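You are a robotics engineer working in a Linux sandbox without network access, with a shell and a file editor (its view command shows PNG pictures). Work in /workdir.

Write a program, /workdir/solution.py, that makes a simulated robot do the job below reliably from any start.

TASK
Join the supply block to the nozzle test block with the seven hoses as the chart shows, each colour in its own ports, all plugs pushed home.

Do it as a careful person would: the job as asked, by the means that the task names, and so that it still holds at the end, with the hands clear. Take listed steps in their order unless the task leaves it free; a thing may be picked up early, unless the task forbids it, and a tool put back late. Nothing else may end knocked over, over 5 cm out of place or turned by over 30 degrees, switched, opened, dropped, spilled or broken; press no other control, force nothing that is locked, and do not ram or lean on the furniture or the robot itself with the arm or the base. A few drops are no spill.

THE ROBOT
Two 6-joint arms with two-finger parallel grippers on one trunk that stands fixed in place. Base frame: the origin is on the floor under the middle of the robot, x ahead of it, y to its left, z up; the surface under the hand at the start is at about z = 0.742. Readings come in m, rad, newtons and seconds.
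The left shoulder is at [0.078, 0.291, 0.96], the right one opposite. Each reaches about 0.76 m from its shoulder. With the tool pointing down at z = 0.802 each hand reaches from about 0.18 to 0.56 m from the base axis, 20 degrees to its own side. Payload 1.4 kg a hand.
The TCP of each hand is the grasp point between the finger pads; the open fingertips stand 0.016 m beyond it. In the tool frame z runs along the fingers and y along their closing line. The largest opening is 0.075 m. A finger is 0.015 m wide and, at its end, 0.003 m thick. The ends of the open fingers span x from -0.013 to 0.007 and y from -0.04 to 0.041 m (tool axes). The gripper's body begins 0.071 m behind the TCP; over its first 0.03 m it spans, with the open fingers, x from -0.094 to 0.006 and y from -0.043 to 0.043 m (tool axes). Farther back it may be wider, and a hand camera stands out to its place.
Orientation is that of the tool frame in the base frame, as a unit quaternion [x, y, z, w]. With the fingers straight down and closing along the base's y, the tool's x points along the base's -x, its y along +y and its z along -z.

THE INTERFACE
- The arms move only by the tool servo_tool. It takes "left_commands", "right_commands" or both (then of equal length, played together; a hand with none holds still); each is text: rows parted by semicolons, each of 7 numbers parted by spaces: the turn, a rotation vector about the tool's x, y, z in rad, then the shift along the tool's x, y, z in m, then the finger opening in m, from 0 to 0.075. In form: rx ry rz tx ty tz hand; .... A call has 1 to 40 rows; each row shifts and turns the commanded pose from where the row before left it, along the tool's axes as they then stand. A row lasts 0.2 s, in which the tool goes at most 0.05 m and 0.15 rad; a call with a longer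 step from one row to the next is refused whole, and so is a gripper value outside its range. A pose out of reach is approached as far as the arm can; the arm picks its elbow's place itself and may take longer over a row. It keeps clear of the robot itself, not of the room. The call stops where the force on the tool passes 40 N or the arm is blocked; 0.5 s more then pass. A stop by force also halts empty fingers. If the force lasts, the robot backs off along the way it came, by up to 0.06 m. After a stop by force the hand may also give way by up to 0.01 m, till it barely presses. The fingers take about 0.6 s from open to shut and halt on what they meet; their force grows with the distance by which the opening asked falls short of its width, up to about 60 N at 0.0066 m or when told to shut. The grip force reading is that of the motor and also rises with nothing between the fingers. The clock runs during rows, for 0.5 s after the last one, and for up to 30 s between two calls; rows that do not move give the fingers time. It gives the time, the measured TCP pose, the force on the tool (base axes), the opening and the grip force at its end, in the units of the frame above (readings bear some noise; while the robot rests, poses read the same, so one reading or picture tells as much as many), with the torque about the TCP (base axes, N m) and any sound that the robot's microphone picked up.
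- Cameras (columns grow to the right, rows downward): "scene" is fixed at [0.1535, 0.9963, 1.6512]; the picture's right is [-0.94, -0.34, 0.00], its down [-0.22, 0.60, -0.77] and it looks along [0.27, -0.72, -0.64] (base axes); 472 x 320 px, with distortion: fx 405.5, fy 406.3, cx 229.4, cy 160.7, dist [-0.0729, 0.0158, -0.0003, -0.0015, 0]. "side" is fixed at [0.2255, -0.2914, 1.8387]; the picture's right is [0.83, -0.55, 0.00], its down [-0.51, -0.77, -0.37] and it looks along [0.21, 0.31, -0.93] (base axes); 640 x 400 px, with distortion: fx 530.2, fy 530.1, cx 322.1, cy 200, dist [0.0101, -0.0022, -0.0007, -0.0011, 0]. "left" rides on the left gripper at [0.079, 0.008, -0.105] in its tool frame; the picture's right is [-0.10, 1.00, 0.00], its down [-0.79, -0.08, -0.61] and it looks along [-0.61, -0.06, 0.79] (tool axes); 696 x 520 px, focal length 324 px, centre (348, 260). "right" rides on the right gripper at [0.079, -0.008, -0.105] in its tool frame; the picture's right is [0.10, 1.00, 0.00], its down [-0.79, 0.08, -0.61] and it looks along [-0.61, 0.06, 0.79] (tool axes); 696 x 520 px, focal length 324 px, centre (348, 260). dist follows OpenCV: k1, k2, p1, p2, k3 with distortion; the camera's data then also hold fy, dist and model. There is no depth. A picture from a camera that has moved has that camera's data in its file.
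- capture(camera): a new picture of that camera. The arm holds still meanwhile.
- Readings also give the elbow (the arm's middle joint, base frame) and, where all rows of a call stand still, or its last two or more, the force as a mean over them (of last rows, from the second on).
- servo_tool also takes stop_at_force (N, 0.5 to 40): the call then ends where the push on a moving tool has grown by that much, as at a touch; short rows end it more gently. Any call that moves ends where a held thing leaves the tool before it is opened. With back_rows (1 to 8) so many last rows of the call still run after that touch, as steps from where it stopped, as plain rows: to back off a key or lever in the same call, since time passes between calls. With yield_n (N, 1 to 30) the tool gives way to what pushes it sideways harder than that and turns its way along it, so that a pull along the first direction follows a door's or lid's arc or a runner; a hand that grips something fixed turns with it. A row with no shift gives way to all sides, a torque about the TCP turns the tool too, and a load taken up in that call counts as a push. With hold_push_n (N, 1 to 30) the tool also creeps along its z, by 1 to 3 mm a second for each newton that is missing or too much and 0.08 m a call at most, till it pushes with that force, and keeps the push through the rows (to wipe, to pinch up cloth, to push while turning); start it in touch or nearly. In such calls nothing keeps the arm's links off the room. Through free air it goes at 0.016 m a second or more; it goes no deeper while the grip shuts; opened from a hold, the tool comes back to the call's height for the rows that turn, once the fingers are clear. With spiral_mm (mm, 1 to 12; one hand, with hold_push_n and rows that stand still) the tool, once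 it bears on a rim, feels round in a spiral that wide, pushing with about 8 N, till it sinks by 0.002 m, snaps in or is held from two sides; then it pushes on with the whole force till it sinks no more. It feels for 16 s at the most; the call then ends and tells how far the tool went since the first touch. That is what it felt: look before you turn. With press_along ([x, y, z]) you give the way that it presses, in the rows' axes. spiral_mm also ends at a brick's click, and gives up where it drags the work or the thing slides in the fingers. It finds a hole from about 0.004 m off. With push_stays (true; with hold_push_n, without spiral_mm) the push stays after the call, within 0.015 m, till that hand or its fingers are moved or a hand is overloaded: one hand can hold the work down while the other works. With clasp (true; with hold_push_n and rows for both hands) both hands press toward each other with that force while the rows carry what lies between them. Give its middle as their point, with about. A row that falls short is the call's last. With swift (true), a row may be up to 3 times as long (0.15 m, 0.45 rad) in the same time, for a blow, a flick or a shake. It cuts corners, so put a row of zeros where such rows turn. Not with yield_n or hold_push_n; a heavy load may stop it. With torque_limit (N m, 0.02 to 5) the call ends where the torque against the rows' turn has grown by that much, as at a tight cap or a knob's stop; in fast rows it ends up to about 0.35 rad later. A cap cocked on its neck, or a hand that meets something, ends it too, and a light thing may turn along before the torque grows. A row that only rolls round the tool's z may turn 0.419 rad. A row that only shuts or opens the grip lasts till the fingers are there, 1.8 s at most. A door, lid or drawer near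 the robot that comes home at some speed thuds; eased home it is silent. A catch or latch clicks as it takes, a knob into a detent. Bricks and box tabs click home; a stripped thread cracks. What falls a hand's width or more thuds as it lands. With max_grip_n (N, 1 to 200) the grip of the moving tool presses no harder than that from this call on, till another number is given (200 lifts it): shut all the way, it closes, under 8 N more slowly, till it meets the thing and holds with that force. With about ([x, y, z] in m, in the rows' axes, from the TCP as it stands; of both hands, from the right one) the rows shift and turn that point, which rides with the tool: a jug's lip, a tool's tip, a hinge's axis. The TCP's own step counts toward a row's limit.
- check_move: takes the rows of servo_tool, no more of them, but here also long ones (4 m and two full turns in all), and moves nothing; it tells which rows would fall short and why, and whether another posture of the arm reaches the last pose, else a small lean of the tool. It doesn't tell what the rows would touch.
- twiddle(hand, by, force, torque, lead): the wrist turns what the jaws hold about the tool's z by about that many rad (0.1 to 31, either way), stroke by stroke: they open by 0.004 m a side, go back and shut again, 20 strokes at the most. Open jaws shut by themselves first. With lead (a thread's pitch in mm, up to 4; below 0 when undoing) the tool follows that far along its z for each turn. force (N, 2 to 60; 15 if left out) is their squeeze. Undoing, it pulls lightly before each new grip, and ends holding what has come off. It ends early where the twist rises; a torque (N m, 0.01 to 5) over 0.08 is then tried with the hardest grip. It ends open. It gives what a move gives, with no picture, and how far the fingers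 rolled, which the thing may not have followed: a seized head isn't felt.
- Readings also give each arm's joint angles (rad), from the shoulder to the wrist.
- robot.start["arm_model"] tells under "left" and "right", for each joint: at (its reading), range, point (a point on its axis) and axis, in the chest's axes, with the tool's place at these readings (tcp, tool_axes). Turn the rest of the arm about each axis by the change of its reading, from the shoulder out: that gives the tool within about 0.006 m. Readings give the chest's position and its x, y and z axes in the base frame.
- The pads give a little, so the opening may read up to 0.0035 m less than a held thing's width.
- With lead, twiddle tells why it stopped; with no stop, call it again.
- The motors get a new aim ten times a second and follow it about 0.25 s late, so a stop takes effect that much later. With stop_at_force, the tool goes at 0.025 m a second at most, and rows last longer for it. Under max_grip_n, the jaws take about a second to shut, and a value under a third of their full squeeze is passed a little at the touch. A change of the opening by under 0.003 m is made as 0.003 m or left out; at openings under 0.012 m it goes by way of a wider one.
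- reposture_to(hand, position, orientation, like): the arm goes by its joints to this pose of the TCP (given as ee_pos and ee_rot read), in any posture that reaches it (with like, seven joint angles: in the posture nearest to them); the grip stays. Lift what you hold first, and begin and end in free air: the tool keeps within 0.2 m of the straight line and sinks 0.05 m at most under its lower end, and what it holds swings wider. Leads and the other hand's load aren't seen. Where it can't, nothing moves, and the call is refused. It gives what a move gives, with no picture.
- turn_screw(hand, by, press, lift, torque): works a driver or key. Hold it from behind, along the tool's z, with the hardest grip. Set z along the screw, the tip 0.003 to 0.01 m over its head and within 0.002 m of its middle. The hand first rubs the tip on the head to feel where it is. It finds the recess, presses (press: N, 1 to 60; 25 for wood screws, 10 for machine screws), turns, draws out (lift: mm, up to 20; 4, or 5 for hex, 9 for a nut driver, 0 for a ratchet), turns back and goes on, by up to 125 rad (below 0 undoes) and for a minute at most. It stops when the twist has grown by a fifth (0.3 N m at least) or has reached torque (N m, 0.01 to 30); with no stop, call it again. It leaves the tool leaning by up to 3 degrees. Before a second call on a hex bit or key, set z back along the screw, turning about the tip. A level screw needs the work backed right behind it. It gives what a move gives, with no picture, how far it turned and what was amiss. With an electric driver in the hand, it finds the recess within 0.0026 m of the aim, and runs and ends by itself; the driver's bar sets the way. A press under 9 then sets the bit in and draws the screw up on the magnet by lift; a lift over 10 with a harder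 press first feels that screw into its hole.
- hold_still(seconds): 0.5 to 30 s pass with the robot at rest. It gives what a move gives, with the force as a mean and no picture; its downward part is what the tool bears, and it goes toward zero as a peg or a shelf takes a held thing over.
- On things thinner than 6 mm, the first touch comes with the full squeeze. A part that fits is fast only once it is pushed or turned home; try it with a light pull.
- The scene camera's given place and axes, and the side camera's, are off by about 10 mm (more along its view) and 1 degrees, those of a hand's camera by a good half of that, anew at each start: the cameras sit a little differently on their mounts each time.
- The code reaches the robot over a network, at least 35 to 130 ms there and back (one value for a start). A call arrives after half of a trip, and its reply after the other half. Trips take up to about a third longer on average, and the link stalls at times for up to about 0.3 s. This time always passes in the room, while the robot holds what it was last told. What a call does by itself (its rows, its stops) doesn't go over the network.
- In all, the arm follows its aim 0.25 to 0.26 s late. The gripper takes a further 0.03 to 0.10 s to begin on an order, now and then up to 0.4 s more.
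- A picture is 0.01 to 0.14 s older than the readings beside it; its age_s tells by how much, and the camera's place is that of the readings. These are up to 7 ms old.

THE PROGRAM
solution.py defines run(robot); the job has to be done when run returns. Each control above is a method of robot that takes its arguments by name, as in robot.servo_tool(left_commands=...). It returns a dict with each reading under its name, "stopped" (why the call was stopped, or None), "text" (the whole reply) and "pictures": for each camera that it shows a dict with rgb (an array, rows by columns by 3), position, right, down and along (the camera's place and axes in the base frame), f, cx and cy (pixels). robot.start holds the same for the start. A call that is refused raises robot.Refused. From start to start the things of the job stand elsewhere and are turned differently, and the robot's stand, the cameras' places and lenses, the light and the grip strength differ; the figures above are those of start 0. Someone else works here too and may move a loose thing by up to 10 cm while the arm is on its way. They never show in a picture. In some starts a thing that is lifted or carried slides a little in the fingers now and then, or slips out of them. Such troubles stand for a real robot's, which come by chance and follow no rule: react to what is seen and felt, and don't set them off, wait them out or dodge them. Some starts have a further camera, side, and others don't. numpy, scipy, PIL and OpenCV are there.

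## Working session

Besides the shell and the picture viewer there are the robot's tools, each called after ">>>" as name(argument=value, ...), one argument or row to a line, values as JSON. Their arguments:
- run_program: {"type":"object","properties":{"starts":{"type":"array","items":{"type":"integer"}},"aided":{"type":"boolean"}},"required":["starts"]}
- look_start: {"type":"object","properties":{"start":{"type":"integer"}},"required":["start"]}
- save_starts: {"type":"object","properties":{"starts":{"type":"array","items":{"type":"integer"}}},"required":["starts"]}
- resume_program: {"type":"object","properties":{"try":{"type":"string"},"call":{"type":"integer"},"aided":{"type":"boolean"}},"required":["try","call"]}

Start 0 reads:
t: 0.0
left_ee_pos: [0.2978, 0.1509, 0.9854]
left_ee_rot: [0.0, 1.0, -0.003, 0.001]
left_wrist_force: [-0.3, 0.0, -0.1]
left_wrist_torque: [0.01, -0.04, 0.02]
left_grip_width: 0.075
left_grasp_force: 0.0
left_joint angles: [0.483, 0.175, 0.0, 1.614, 1.349, 1.567, 0.485]
left_elbow: [0.118, 0.269, 1.22]
right_ee_pos: [0.2689, -0.4512, 0.983]
right_ee_rot: [0.001, 1.0, -0.01, -0.002]
right_wrist_force: [-0.1, 0.0, -0.4]
right_wrist_torque: [-0.05, 0.02, -0.02]
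right_grip_width: 0.075
right_grasp_force: 0.1
right_joint angles: [-0.529, 0.079, 0.0, 1.733, 1.323, 1.59, -0.527]
right_elbow: [0.095, -0.32, 1.2231]
chest position: [-0.0, 0.0001, 0.96]
chest axes: [[1.0, 0.0, 0.0], [0.0, 1.0, 0.0], [0.0, 0.0, 1.0]]
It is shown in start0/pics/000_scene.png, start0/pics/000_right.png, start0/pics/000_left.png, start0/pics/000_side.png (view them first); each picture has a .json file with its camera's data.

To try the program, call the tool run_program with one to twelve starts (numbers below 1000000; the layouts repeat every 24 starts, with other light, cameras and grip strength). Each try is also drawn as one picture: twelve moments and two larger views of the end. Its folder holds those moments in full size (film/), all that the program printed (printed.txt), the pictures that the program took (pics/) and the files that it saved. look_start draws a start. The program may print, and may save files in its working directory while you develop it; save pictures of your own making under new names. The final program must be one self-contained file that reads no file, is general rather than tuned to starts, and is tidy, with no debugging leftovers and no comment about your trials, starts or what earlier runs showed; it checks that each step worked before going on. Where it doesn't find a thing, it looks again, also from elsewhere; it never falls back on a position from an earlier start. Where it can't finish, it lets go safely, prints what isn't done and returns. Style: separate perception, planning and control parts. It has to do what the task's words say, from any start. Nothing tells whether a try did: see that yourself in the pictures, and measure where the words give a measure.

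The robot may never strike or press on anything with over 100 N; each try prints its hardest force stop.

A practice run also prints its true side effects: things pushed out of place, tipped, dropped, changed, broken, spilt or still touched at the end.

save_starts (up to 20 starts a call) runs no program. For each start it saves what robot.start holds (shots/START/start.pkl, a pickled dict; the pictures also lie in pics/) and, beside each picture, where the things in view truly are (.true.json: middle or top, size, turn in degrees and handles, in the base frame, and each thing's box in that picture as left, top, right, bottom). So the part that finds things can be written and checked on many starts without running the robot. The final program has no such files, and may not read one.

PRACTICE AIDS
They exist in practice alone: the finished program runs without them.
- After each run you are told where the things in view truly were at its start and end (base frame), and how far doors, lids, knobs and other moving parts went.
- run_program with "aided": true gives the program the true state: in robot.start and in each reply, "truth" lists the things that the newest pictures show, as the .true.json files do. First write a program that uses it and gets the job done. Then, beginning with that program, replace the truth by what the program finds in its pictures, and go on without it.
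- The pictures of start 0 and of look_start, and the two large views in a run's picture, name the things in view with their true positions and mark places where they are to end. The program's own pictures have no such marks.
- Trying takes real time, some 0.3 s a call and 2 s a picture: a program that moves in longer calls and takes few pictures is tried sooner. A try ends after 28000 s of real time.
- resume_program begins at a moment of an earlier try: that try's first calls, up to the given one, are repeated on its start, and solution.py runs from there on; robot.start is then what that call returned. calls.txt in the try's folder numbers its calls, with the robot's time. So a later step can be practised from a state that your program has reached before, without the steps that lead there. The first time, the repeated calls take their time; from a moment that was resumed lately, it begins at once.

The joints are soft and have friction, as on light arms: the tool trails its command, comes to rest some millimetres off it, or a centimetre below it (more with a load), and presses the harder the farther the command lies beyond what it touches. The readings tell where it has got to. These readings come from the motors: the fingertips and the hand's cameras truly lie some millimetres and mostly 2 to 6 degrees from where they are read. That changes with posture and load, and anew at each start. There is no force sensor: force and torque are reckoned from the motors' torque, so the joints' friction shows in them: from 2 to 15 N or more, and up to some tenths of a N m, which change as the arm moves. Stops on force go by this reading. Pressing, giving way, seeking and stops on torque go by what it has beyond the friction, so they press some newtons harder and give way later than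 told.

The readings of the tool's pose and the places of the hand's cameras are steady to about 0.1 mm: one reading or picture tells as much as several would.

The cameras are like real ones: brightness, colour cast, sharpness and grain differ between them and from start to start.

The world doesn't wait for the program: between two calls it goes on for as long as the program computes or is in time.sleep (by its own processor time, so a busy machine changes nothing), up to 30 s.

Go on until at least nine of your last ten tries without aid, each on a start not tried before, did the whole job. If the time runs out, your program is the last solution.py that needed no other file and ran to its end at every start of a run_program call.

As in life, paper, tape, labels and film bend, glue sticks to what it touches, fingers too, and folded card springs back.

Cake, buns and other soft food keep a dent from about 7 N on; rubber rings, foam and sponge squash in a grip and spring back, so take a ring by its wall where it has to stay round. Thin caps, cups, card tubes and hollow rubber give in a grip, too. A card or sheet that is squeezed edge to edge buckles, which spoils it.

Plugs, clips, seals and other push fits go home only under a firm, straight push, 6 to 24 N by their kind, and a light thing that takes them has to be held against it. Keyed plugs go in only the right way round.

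```bash
cd /workdir; ls -laR . | head -50; cat start0/pics/*.json; nproc; free -g; python3 -c "import cv2, scipy, numpy; print(cv2.__version__, scipy.__version__, numpy.__version__)"
```

```text
.:
total 16
drwxr-xr-x  4 agent agent 4096 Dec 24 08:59 .
drwxr-xr-x 22 root  root  4096 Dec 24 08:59 ..
drwxr-xr-x  2 agent agent 4096 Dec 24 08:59 pics
drwxr-xr-x  3 agent agent 4096 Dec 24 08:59 start0

./pics:
total 8
drwxr-xr-x 2 agent agent 4096 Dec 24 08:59 .
drwxr-xr-x 4 agent agent 4096 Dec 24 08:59 ..

./start0:
total 12
drwxr-xr-x 3 agent agent 4096 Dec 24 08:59 .
drwxr-xr-x 4 agent agent 4096 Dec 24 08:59 ..
drwxr-xr-x 2 agent agent 4096 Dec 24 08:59 pics

./start0/pics:
total 1632
drwxr-xr-x 2 agent agent   4096 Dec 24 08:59 .
drwxr-xr-x 3 agent agent   4096 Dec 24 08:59 ..
-rw-r--r-- 1 agent agent    198 Jan  1  1970 000_left.json
-rw-r--r-- 1 agent agent 476303 Jan  1  1970 000_left.png
-rw-r--r-- 1 agent agent    198 Jan  1  1970 000_right.json
-rw-r--r-- 1 agent agent 541508 Jan  1  1970 000_right.png
-rw-r--r-- 1 agent agent    277 Jan  1  1970 000_scene.json
-rw-r--r-- 1 agent agent 234095 Jan  1  1970 000_scene.png
-rw-r--r-- 1 agent agent    279 Jan  1  1970 000_side.json
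-rw-r--r-- 1 agent agent 383721 Jan  1  1970 000_side.png
{"position": [0.2173, 0.1593, 1.0889], "right": [0.0964, 0.9953, -0.0064], "down": [0.7867, -0.0723, 0.6132], "along": [0.6099, -0.0641, -0.79], "f": 324.1, "cx": 348.0, "cy": 260.0, "age_s": 0.046}{"position": [0.1899, -0.4572, 1.0879], "right": [-0.0959, 0.9952, -0.0203], "down": [0.789, 0.0884, 0.608], "along": [0.6069, 0.0423, -0.7936], "f": 324.1, "cx": 348.0, "cy": 260.0, "age_s": 0.038}{"position": [0.1535, 0.9963, 1.6512], "right": [-0.939, -0.3438, 0.0], "down": [-0.2185, 0.5967, -0.7721], "along": [0.2655, -0.725, -0.6355], "f": 405.5, "cx": 229.4, "cy": 160.7, "fy": 406.3, "dist": [-0.0729, 0.0158, -0.0003, -0.0015, 0], "model": "radial", "age_s": 0.029}{"position": [0.2255, -0.2914, 1.8387], "right": [0.8334, -0.5526, 0.0], "down": [-0.5124, -0.7727, -0.3748], "along": [0.2071, 0.3123, -0.9271], "f": 530.2, "cx": 322.1, "cy": 200.0, "fy": 530.1, "dist": [0.0101, -0.0022, -0.0007, -0.0011, 0], "model": "radial", "age_s": 0.037}2
               total        used        free      shared  buff/cache   available
Mem:               3           0           3           0           0           3
Swap:              0           0           0
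4.12.0 1.16.1 2.3.5
```

View /workdir/start0/pics/000_scene.png

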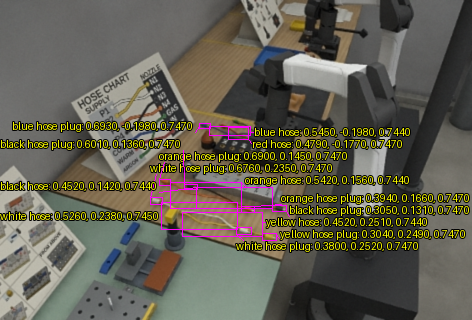

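View /workdir/start0/pics/000_right.png

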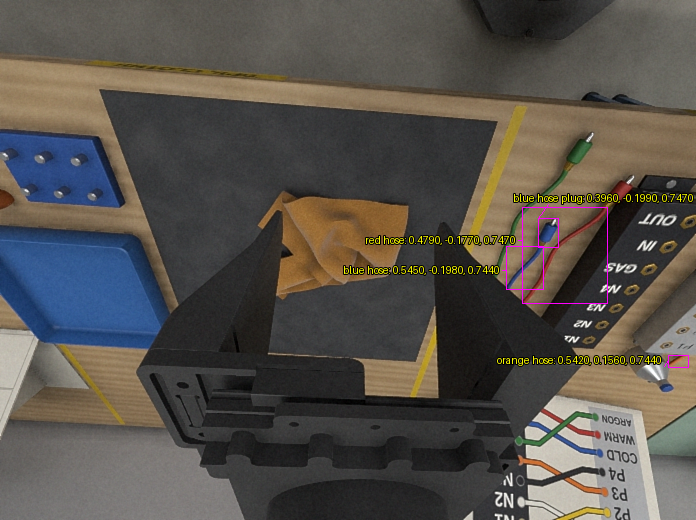

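View /workdir/start0/pics/000_left.png

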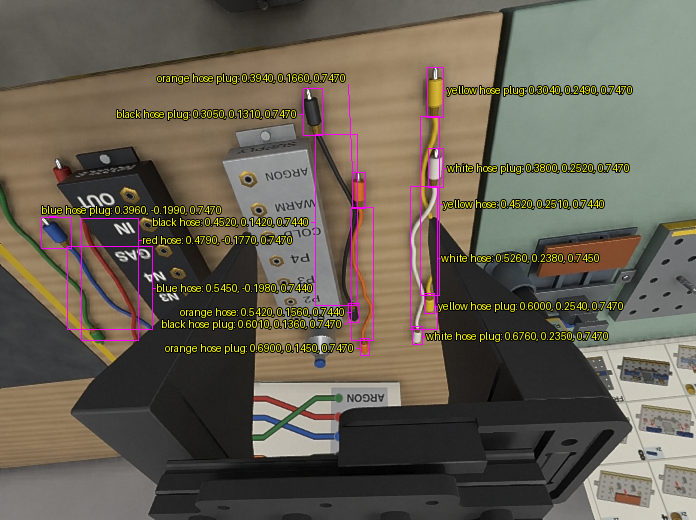

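View /workdir/start0/pics/000_side.png

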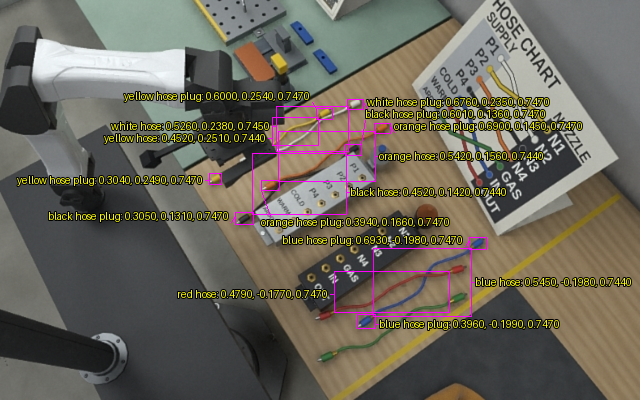

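>>> save_starts(
  starts=[0,1,2,3,4,5,6,7,8,9,10,11],
)

```text
shots/0: start.pkl, pics/000_scene.true.json, pics/000_right.true.json, pics/000_left.true.json, pics/000_side.true.json
shots/1: start.pkl, pics/000_scene.true.json, pics/000_right.true.json, pics/000_left.true.json, pics/000_side.true.json
shots/2: start.pkl, pics/000_scene.true.json, pics/000_right.true.json, pics/000_left.true.json, pics/000_side.true.json
shots/3: start.pkl, pics/000_scene.true.json, pics/000_right.true.json, pics/000_left.true.json, pics/000_side.true.json
shots/4: start.pkl, pics/000_scene.true.json, pics/000_right.true.json, pics/000_left.true.json, pics/000_side.true.json
shots/5: start.pkl, pics/000_scene.true.json, pics/000_right.true.json, pics/000_left.true.json, pics/000_side.true.json
shots/6: start.pkl, pics/000_scene.true.json, pics/000_right.true.json, pics/000_left.true.json, pics/000_side.true.json
shots/7: start.pkl, pics/000_scene.true.json, pics/000_right.true.json, pics/000_left.true.json, pics/000_side.true.json
shots/8: start.pkl, pics/000_scene.true.json, pics/000_right.true.json, pics/000_left.true.json, pics/000_side.true.json
shots/9: start.pkl, pics/000_scene.true.json, pics/000_right.true.json, pics/000_left.true.json, pics/000_side.true.json
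shots/10: start.pkl, pics/000_scene.true.json, pics/000_right.true.json, pics/000_left.true.json, pics/000_side.true.json
shots/11: start.pkl, pics/000_scene.true.json, pics/000_right.true.json, pics/000_left.true.json, pics/000_side.true.json
```

>>> save_starts(
  starts=[12,13,14,15,16,17,18,19,20,21,22,23],
)

```text
shots/12: start.pkl, pics/000_scene.true.json, pics/000_right.true.json, pics/000_left.true.json, pics/000_side.true.json
shots/13: start.pkl, pics/000_scene.true.json, pics/000_right.true.json, pics/000_left.true.json, pics/000_side.true.json
shots/14: start.pkl, pics/000_scene.true.json, pics/000_right.true.json, pics/000_left.true.json, pics/000_side.true.json
shots/15: start.pkl, pics/000_scene.true.json, pics/000_right.true.json, pics/000_left.true.json, pics/000_side.true.json
shots/16: start.pkl, pics/000_scene.true.json, pics/000_right.true.json, pics/000_left.true.json, pics/000_side.true.json
shots/17: start.pkl, pics/000_scene.true.json, pics/000_right.true.json, pics/000_left.true.json, pics/000_side.true.json
shots/18: start.pkl, pics/000_scene.true.json, pics/000_right.true.json, pics/000_left.true.json, pics/000_side.true.json
shots/19: start.pkl, pics/000_scene.true.json, pics/000_right.true.json, pics/000_left.true.json, pics/000_side.true.json
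shots/20: start.pkl, pics/000_scene.true.json, pics/000_right.true.json, pics/000_left.true.json, pics/000_side.true.json
shots/21: start.pkl, pics/000_scene.true.json, pics/000_right.true.json, pics/000_left.true.json, pics/000_side.true.json
shots/22: start.pkl, pics/000_scene.true.json, pics/000_right.true.json, pics/000_left.true.json, pics/000_side.true.json
shots/23: start.pkl, pics/000_scene.true.json, pics/000_right.true.json, pics/000_left.true.json, pics/000_side.true.json
```

```bash
cd /workdir; ls shots/0/pics; for f in shots/0/pics/*.true.json; do echo $f; cat $f; echo; done; python3 -c "
import pickle
d=pickle.load(open('shots/0/start.pkl','rb'))
for k,v in d.items():
    if k!='pictures': print(k,v)
for k,v in d['pictures'].items(): print(k,{a:(b if a!='rgb' else b.shape) for a,b in v.items()})
"
```

```text
000_left.json
000_left.png
000_left.true.json
000_right.json
000_right.png
000_right.true.json
000_scene.json
000_scene.png
000_scene.true.json
000_side.json
000_side.png
000_side.true.json
shots/0/pics/000_left.true.json
{"time_s": 0.0, "things": [{"name": "white hose", "centre": [0.526, 0.238, 0.745], "corners": [[0.4, 0.252, 0.748], [0.655, 0.236, 0.747], [0.655, 0.236, 0.747], [0.4, 0.252, 0.748]], "top_z": 0.748, "box": [410, 186, 437, 329]}, {"name": "white hose plug", "centre": [0.38, 0.252, 0.747], "size": [0.014, 0.014, 0.042], "yaw": 88.0, "tilt": 89, "foot_top_z": [0.738, 0.756], "box": [428, 148, 443, 187]}, {"name": "white hose plug", "centre": [0.676, 0.235, 0.747], "size": [0.014, 0.014, 0.042], "yaw": 87.0, "tilt": 90, "foot_top_z": [0.738, 0.756], "box": [412, 326, 422, 344]}, {"name": "yellow hose", "centre": [0.452, 0.251, 0.744], "corners": [[0.324, 0.249, 0.747], [0.324, 0.249, 0.747], [0.58, 0.253, 0.747], [0.58, 0.253, 0.747]],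 "top_z": 0.747, "box": [420, 116, 439, 295]}, {"name": "yellow hose plug", "centre": [0.304, 0.249, 0.747], "size": [0.014, 0.014, 0.042], "yaw": 91.0, "tilt": 90, "foot_top_z": [0.74, 0.754], "box": [427, 67, 443, 117]}, {"name": "yellow hose plug", "centre": [0.6, 0.254, 0.747], "size": [0.014, 0.014, 0.042], "yaw": 91.0, "tilt": 90, "foot_top_z": [0.74, 0.754], "box": [424, 293, 434, 313]}, {"name": "orange hose", "centre": [0.542, 0.156, 0.744], "corners": [[0.415, 0.165, 0.747], [0.415, 0.165, 0.747], [0.67, 0.146, 0.747], [0.67, 0.146, 0.747]], "top_z": 0.747, "box": [351, 207, 373, 340]}, {"name": "orange hose plug", "centre": [0.394, 0.166, 0.747], "size": [0.014, 0.014, 0.042], "yaw": 86.0, "tilt": 90, "foot_top_z": [0.74, 0.754], "box": [352, 172, 365, 208]}, {"name": "orange hose plug", "centre": [0.69, 0.145, 0.747], "size": [0.014, 0.014, 0.042], "yaw": 86.0, "tilt": 90, "foot_top_z": [0.74, 0.754], "box": [360, 338, 369, 355]}, {"name": "black hose", "centre": [0.452, 0.142, 0.744], "corners": [[0.325, 0.131, 0.747], [0.325, 0.131, 0.747], [0.581, 0.136, 0.747], [0.581, 0.136, 0.747]], "top_z": 0.747, "box": [315, 134, 357, 305]}, {"name": "black hose plug", "centre": [0.305, 0.131, 0.747], "size": [0.014, 0.014, 0.042], "yaw": 91.0, "tilt": 90, "foot_top_z": [0.74, 0.754], "box": [303, 88, 322, 135]}, {"name": "black hose plug", "centre": [0.601, 0.136, 0.747], "size": [0.014, 0.014, 0.042], "yaw": 91.0, "tilt": 90, "foot_top_z": [0.74, 0.755], "box": [348, 303, 359, 322]}, {"name": "blue hose", "centre": [0.545, -0.198, 0.744], "corners": [[0.416, -0.199, 0.747], [0.416, -0.199, 0.747], [0.672, -0.198, 0.747], [0.672, -0.198, 0.747]], "top_z": 0.747, "box": [67, 246, 152, 329]}, {"name": "blue hose plug", "centre": [0.396, -0.199, 0.747], "size": [0.014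, 0.014, 0.042], "yaw": 90.0, "tilt": 90, "foot_top_z": [0.74, 0.754], "box": [41, 217, 71, 248]}, {"name": "blue hose plug", "centre": [0.693, -0.198, 0.747], "size": [0.014, 0.014, 0.042], "yaw": 90.0, "tilt": 90, "foot_top_z": [0.74, 0.754]}, {"name": "red hose", "centre": [0.479, -0.177, 0.747], "corners": [[0.354, -0.147, 0.748], [0.602, -0.213, 0.747], [0.602, -0.213, 0.747], [0.354, -0.147, 0.748]], "top_z": 0.749, "box": [81, 218, 138, 340]}]}
shots/0/pics/000_right.true.json
{"time_s": 0.0, "things": [{"name": "white hose", "centre": [0.526, 0.238, 0.745], "corners": [[0.4, 0.252, 0.748], [0.655, 0.236, 0.747], [0.655, 0.236, 0.747], [0.4, 0.252, 0.748]], "top_z": 0.748}, {"name": "white hose plug", "centre": [0.38, 0.252, 0.747], "size": [0.014, 0.014, 0.042], "yaw": 88.0, "tilt": 89, "foot_top_z": [0.738, 0.756]}, {"name": "white hose plug", "centre": [0.676, 0.235, 0.747], "size": [0.014, 0.014, 0.042], "yaw": 87.0, "tilt": 90, "foot_top_z": [0.738, 0.756]}, {"name": "yellow hose", "centre": [0.452, 0.251, 0.744], "corners": [[0.324, 0.249, 0.747], [0.324, 0.249, 0.747], [0.58, 0.253, 0.747], [0.58, 0.253, 0.747]], "top_z": 0.747}, {"name": "yellow hose plug", "centre": [0.304, 0.249, 0.747], "size": [0.014, 0.014, 0.042], "yaw": 91.0, "tilt": 90, "foot_top_z": [0.74, 0.754]}, {"name": "yellow hose plug", "centre": [0.6, 0.254, 0.747], "size": [0.014, 0.014, 0.042], "yaw": 91.0, "tilt": 90, "foot_top_z": [0.74, 0.754]}, {"name": "orange hose", "centre": [0.542, 0.156, 0.744], "corners": [[0.415, 0.165, 0.747], [0.415, 0.165, 0.747], [0.67, 0.146, 0.747], [0.67, 0.146, 0.747]], "top_z": 0.747, "box": [668, 355, 688, 367]}, {"name": "orange hose plug", "centre": [0.394, 0.166, 0.747], "size": [0.014, 0.014, 0.042], "yaw": 86.0, "tilt": 90, "foot_top_z": [0.74,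 0.754]}, {"name": "orange hose plug", "centre": [0.69, 0.145, 0.747], "size": [0.014, 0.014, 0.042], "yaw": 86.0, "tilt": 90, "foot_top_z": [0.74, 0.754]}, {"name": "black hose", "centre": [0.452, 0.142, 0.744], "corners": [[0.325, 0.131, 0.747], [0.325, 0.131, 0.747], [0.581, 0.136, 0.747], [0.581, 0.136, 0.747]], "top_z": 0.747}, {"name": "black hose plug", "centre": [0.305, 0.131, 0.747], "size": [0.014, 0.014, 0.042], "yaw": 91.0, "tilt": 90, "foot_top_z": [0.74, 0.754]}, {"name": "black hose plug", "centre": [0.601, 0.136, 0.747], "size": [0.014, 0.014, 0.042], "yaw": 91.0, "tilt": 90, "foot_top_z": [0.74, 0.755]}, {"name": "blue hose", "centre": [0.545, -0.198, 0.744], "corners": [[0.416, -0.199, 0.747], [0.416, -0.199, 0.747], [0.672, -0.198, 0.747], [0.672, -0.198, 0.747]], "top_z": 0.747, "box": [506, 246, 543, 289]}, {"name": "blue hose plug", "centre": [0.396, -0.199, 0.747], "size": [0.014, 0.014, 0.042], "yaw": 90.0, "tilt": 90, "foot_top_z": [0.74, 0.754], "box": [538, 218, 558, 247]}, {"name": "blue hose plug", "centre": [0.693, -0.198, 0.747], "size": [0.014, 0.014, 0.042], "yaw": 90.0, "tilt": 90, "foot_top_z": [0.74, 0.754]}, {"name": "red hose", "centre": [0.479, -0.177, 0.747], "corners": [[0.354, -0.147, 0.748], [0.602, -0.213, 0.747], [0.602, -0.213, 0.747], [0.354, -0.147, 0.748]], "top_z": 0.749, "box": [522, 207, 607, 303]}]}
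shots/0/pics/000_scene.true.json
{"time_s": 0.0, "things": [{"name": "white hose", "centre": [0.526, 0.238, 0.745], "corners": [[0.4, 0.252, 0.748], [0.655, 0.236, 0.747], [0.655, 0.236, 0.747], [0.4, 0.252, 0.748]], "top_z": 0.748, "box": [161, 202, 237, 229]}, {"name": "white hose plug", "centre": [0.38, 0.252, 0.747], "size": [0.014, 0.014, 0.042], "yaw": 88.0, "tilt": 89, "foot_top_z": [0.738, 0.756], "box": [236, 227, 251, 234]}, {"name": "white hose plug", "centre": [0.676, 0.235, 0.747], "size": [0.014, 0.014, 0.042], "yaw": 87.0, "tilt": 90, "foot_top_z": [0.738, 0.756], "box": [150, 197, 162, 204]}, {"name": "yellow hose", "centre": [0.452, 0.251, 0.744], "corners": [[0.324, 0.249, 0.747], [0.324, 0.249, 0.747], [0.58, 0.253, 0.747], [0.58, 0.253, 0.747]], "top_z": 0.747, "box": [182, 212, 262, 236]}, {"name": "yellow hose plug", "centre": [0.304, 0.249, 0.747], "size": [0.014, 0.014, 0.042], "yaw": 91.0, "tilt": 90, "foot_top_z": [0.74, 0.754], "box": [262, 233, 276, 240]}, {"name": "yellow hose plug", "centre": [0.6, 0.254, 0.747], "size": [0.014, 0.014, 0.042], "yaw": 91.0, "tilt": 90, "foot_top_z": [0.74, 0.754]}, {"name": "orange hose", "centre": [0.542, 0.156, 0.744], "corners": [[0.415, 0.165, 0.747], [0.415, 0.165, 0.747], [0.67, 0.146, 0.747], [0.67, 0.146, 0.747]], "top_z": 0.747, "box": [170, 182, 241, 208]}, {"name": "orange hose plug", "centre": [0.394, 0.166, 0.747], "size": [0.014, 0.014, 0.042], "yaw": 86.0, "tilt": 90, "foot_top_z": [0.74, 0.754], "box": [241, 206, 254, 212]}, {"name": "orange hose plug", "centre": [0.69, 0.145, 0.747], "size": [0.014, 0.014, 0.042], "yaw": 86.0, "tilt": 90, "foot_top_z": [0.74, 0.754], "box": [159, 179, 170, 185]}, {"name": "black hose", "centre": [0.452, 0.142, 0.744], "corners": [[0.325, 0.131, 0.747], [0.325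, 0.131, 0.747], [0.581, 0.136, 0.747], [0.581, 0.136, 0.747]], "top_z": 0.747, "box": [196, 187, 272, 208]}, {"name": "black hose plug", "centre": [0.305, 0.131, 0.747], "size": [0.014, 0.014, 0.042], "yaw": 91.0, "tilt": 90, "foot_top_z": [0.74, 0.754], "box": [272, 205, 286, 211]}, {"name": "black hose plug", "centre": [0.601, 0.136, 0.747], "size": [0.014, 0.014, 0.042], "yaw": 91.0, "tilt": 90, "foot_top_z": [0.74, 0.755], "box": [184, 184, 197, 189]}, {"name": "blue hose", "centre": [0.545, -0.198, 0.744], "corners": [[0.416, -0.199, 0.747], [0.416, -0.199, 0.747], [0.672, -0.198, 0.747], [0.672, -0.198, 0.747]], "top_z": 0.747, "box": [209, 126, 250, 135]}, {"name": "blue hose plug", "centre": [0.396, -0.199, 0.747], "size": [0.014, 0.014, 0.042], "yaw": 90.0, "tilt": 90, "foot_top_z": [0.74, 0.754]}, {"name": "blue hose plug", "centre": [0.693, -0.198, 0.747], "size": [0.014, 0.014, 0.042], "yaw": 90.0, "tilt": 90, "foot_top_z": [0.74, 0.754], "box": [199, 123, 210, 128]}, {"name": "red hose", "centre": [0.479, -0.177, 0.747], "corners": [[0.354, -0.147, 0.748], [0.602, -0.213, 0.747], [0.602, -0.213, 0.747], [0.354, -0.147, 0.748]], "top_z": 0.749, "box": [228, 127, 248, 139]}]}
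shots/0/pics/000_side.true.json
{"time_s": 0.0, "things": [{"name": "white hose", "centre": [0.526, 0.238, 0.745], "corners": [[0.4, 0.252, 0.748], [0.655, 0.236, 0.747], [0.655, 0.236, 0.747], [0.4, 0.252, 0.748]], "top_z": 0.748, "box": [276, 106, 348, 151]}, {"name": "white hose plug", "centre": [0.38, 0.252, 0.747], "size": [0.014, 0.014, 0.042], "yaw": 88.0, "tilt": 89, "foot_top_z": [0.738, 0.756]}, {"name": "white hose plug", "centre": [0.676, 0.235, 0.747], "size": [0.014, 0.014, 0.042], "yaw": 87.0, "tilt": 90, "foot_top_z": [0.738, 0.756], "box": [347, 99, 363, 109]}, {"name": "yellow hose", "centre": [0.452, 0.251, 0.744], "corners": [[0.324, 0.249, 0.747], [0.324, 0.249, 0.747], [0.58, 0.253, 0.747], [0.58, 0.253, 0.747]], "top_z": 0.747, "box": [272, 117, 318, 145]}, {"name": "yellow hose plug", "centre": [0.304, 0.249, 0.747], "size": [0.014, 0.014, 0.042], "yaw": 91.0, "tilt": 90, "foot_top_z": [0.74, 0.754], "box": [209, 173, 221, 184]}, {"name": "yellow hose plug", "centre": [0.6, 0.254, 0.747], "size": [0.014, 0.014, 0.042], "yaw": 91.0, "tilt": 90, "foot_top_z": [0.74, 0.754], "box": [316, 108, 332, 119]}, {"name": "orange hose", "centre": [0.542, 0.156, 0.744], "corners": [[0.415, 0.165, 0.747], [0.415, 0.165, 0.747], [0.67, 0.146, 0.747], [0.67, 0.146, 0.747]], "top_z": 0.747, "box": [278, 131, 375, 181]}, {"name": "orange hose plug", "centre": [0.394, 0.166, 0.747], "size": [0.014, 0.014, 0.042], "yaw": 86.0, "tilt": 90, "foot_top_z": [0.74, 0.754], "box": [261, 180, 279, 190]}, {"name": "orange hose plug", "centre": [0.69, 0.145, 0.747], "size": [0.014, 0.014, 0.042], "yaw": 86.0, "tilt": 90, "foot_top_z": [0.74, 0.754], "box": [374, 123, 390, 133]}, {"name": "black hose", "centre": [0.452, 0.142, 0.744], "corners": [[0.325, 0.131, 0.747], [0.325,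 0.131, 0.747], [0.581, 0.136, 0.747], [0.581, 0.136, 0.747]], "top_z": 0.747, "box": [252, 153, 346, 214]}, {"name": "black hose plug", "centre": [0.305, 0.131, 0.747], "size": [0.014, 0.014, 0.042], "yaw": 91.0, "tilt": 90, "foot_top_z": [0.74, 0.754], "box": [235, 212, 253, 224]}, {"name": "black hose plug", "centre": [0.601, 0.136, 0.747], "size": [0.014, 0.014, 0.042], "yaw": 91.0, "tilt": 90, "foot_top_z": [0.74, 0.755], "box": [345, 144, 361, 155]}, {"name": "blue hose", "centre": [0.545, -0.198, 0.744], "corners": [[0.416, -0.199, 0.747], [0.416, -0.199, 0.747], [0.672, -0.198, 0.747], [0.672, -0.198, 0.747]], "top_z": 0.747, "box": [373, 248, 471, 316]}, {"name": "blue hose plug", "centre": [0.396, -0.199, 0.747], "size": [0.014, 0.014, 0.042], "yaw": 90.0, "tilt": 90, "foot_top_z": [0.74, 0.754], "box": [357, 314, 375, 328]}, {"name": "blue hose plug", "centre": [0.693, -0.198, 0.747], "size": [0.014, 0.014, 0.042], "yaw": 90.0, "tilt": 90, "foot_top_z": [0.74, 0.754], "box": [469, 237, 486, 249]}, {"name": "red hose", "centre": [0.479, -0.177, 0.747], "corners": [[0.354, -0.147, 0.748], [0.602, -0.213, 0.747], [0.602, -0.213, 0.747], [0.354, -0.147, 0.748]], "top_z": 0.749, "box": [334, 271, 449, 312]}]}
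stopped None
text t: 0.0
left_ee_pos: [0.2978, 0.1509, 0.9854]
left_ee_rot: [0.0, 1.0, -0.003, 0.001]
left_wrist_force: [-0.3, 0.0, -0.1]
left_wrist_torque: [0.01, -0.04, 0.02]
left_grip_width: 0.075
left_grasp_force: 0.0
left_joint angles: [0.483, 0.175, 0.0, 1.614, 1.349, 1.567, 0.485]
left_elbow: [0.118, 0.269, 1.22]
right_ee_pos: [0.2689, -0.4512, 0.983]
right_ee_rot: [0.001, 1.0, -0.01, -0.002]
right_wrist_force: [-0.1, 0.0, -0.4]
right_wrist_torque: [-0.05, 0.02, -0.02]
right_grip_width: 0.075
right_grasp_force: 0.1
right_joint angles: [-0.529, 0.079, 0.0, 1.733, 1.323, 1.59, -0.527]
right_elbow: [0.095, -0.32, 1.2231]
chest position: [-0.0, 0.0001, 0.96]
chest axes: [[1.0, 0.0, 0.0], [0.0, 1.0, 0.0], [0.0, 0.0, 1.0]]
t 0.0
left_ee_pos [0.2978, 0.1509, 0.9854]
left_ee_rot [0.0, 1.0, -0.003, 0.001]
left_wrist_force [-0.3, 0.0, -0.1]
left_wrist_torque [0.01, -0.04, 0.02]
left_grip_width 0.075
left_grasp_force 0.0
left_joint angles [0.483, 0.175, 0.0, 1.614, 1.349, 1.567, 0.485]
left_elbow [0.118, 0.269, 1.22]
right_ee_pos [0.2689, -0.4512, 0.983]
right_ee_rot [0.001, 1.0, -0.01, -0.002]
right_wrist_force [-0.1, 0.0, -0.4]
right_wrist_torque [-0.05, 0.02, -0.02]
right_grip_width 0.075
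right_grasp_force 0.1
right_joint angles [-0.529, 0.079, 0.0, 1.733, 1.323, 1.59, -0.527]
right_elbow [0.095, -0.32, 1.2231]
chest position [-0.0, 0.0001, 0.96]
chest axes [[1.0, 0.0, 0.0], [0.0, 1.0, 0.0], [0.0, 0.0, 1.0]]
arm_model {'left': {'at': [0.48433, 0.17436, 0.0, 1.61443, 1.34949, 1.56661, 0.48503], 'range': [[-2.58309, 3.01942], [-1.53589, 2.05949], [0.0, 0.0], [0.03491, 3.05433], [-1.53589, 1.53589], [0.03491, 3.10669], [-2.05949, 2.05949]], 'point': [[0.06, 0.3, -0.0409], [0.0777, 0.2907, 0.0], [0.0777, 0.2907, 0.0], [0.1182, 0.2693, 0.26], [0.3414, 0.1519, 0.2656], [0.3766, 0.1335, 0.1918], [0.3417, 0.1517, 0.1563]], 'axis': [[0.0, 0.0, -1.0], [0.4656, 0.885, 0.0], [0.0, 0.0, 0.0], [0.4656, 0.885, 0.0], [0.4656, 0.885, 0.0], [0.885, -0.4656, 0.0033], [-0.001, 0.0053, 1.0]], 'slides': [False, False, False, False, False, False, False], 'tcp': [0.2978, 0.1509, 0.0253], 'tool_axes': [[-1.0, -0.0007, -0.001], [-0.0006, 1.0, -0.0053], [0.001, -0.0053, -1.0]]}, 'right': {'at': [-0.52883, 0.07837, 0.0, 1.73329, 1.32244, 1.5893, -0.52639], 'range': [[-2.58309, 3.01942], [-1.53589, 2.05949], [0.0, 0.0], [0.03491, 3.05433], [-1.53589, 1.53589], [0.03491, 3.10669], [-2.05949, 2.05949]], 'point': [[0.06, -0.3, -0.0409], [0.0773, -0.3101, 0.0], [0.0773, -0.3101, 0.0], [0.0951, -0.3205, 0.2632], [0.3129, -0.4477, 0.263], [0.3475, -0.468, 0.1893], [0.3133, -0.4487, 0.1537]], 'axis': [[0.0, 0.0, 1.0], [0.5045, 0.8634, 0.0], [0.0, 0.0, 0.0], [0.5045, 0.8634, 0.0], [0.5045, 0.8634, 0.0], [-0.8634, 0.5045, -0.0075], [-0.0029, -0.0198, -0.9998]], 'slides': [False, False, False, False, False, False, False], 'tcp': [0.2689, -0.4512, 0.0229], 'tool_axes': [[-1.0, 0.0024, 0.0029], [0.0023, 0.9998, -0.0198], [-0.0029, -0.0198, -0.9998]]}}
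scene {'position': array([0.1535, 0.9963, 1.6512]), 'right': array([-0.939 , -0.3438,  0.    ]), 'down': array([-0.2185,  0.5967, -0.7721]), 'along': array([ 0.2655, -0.725 , -0.6355]), 'f': 405.5, 'cx': 229.4, 'cy': 160.7, 'fy': 406.3, 'dist': array([-0.0729,  0.0158, -0.0003, -0.0015,  0.    ]), 'model': 'radial', 'age_s': 0.029, 'rgb': (320, 472, 3)}
right {'position': array([ 0.1899, -0.4572,  1.0879]), 'right': array([-0.0959,  0.9952, -0.0203]), 'down': array([0.789 , 0.0884, 0.608 ]), 'along': array([ 0.6069,  0.0423, -0.7936]), 'f': 324.1, 'cx': 348.0, 'cy': 260.0, 'age_s': 0.038, 'rgb': (520, 696, 3)}
left {'position': array([0.2173, 0.1593, 1.0889]), 'right': array([ 0.0964,  0.9953, -0.0064]), 'down': array([ 0.7867, -0.0723,  0.6132]), 'along': array([ 0.6099, -0.0641, -0.79  ]), 'f': 324.1, 'cx': 348.0, 'cy': 260.0, 'age_s': 0.046, 'rgb': (520, 696, 3)}
side {'position': array([ 0.2255, -0.2914,  1.8387]), 'right': array([ 0.8334, -0.5526,  0.    ]), 'down': array([-0.5124, -0.7727, -0.3748]), 'along': array([ 0.2071,  0.3123, -0.9271]), 'f': 530.2, 'cx': 322.1, 'cy': 200.0, 'fy': 530.1, 'dist': array([ 0.0101, -0.0022, -0.0007, -0.0011,  0.    ]), 'model': 'radial', 'age_s': 0.037, 'rgb': (400, 640, 3)}
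```

```bash
cd /workdir; mkdir -p v; cat > mont.py <<'E'
import sys,cv2,numpy as np
def mont(files,cols,out,scale=1.0,crop=None,labels=None):
    ims=[]
    for i,f in enumerate(files):
        im=cv2.imread(f) if isinstance(f,str) else f
        if crop: im=im[crop[1]:crop[3],crop[0]:crop[2]]
        im=cv2.resize(im,None,fx=scale,fy=scale,interpolation=cv2.INTER_AREA if scale<1 else cv2.INTER_CUBIC)
        if labels: cv2.putText(im,str(labels[i]),(4,16),0,0.55,(255,0,255),2)
        ims.append(im)
    h=max(i.shape[0] for i in ims);w=max(i.shape[1] for i in ims)
    rows=(len(ims)+cols-1)//cols
    M=np.zeros((rows*h,cols*w,3),np.uint8)
    for k,im in enumerate(ims):
        M[k//cols*h:k//cols*h+im.shape[0],k%cols*w:k%cols*w+im.shape[1]]=im
    cv2.imwrite(out,M)
E
python3 -c "
from mont import *
mont([f'shots/{i}/pics/000_side.png' for i in range(12)],3,'v/a.png',labels=range(12))
mont([f'shots/{i}/pics/000_side.png' for i in range(12,24)],3,'v/b.png',labels=range(12,24))
mont([f'shots/0/pics/000_left.png'],1,'v/c.png',2)
"
```

```text
(no output)
```

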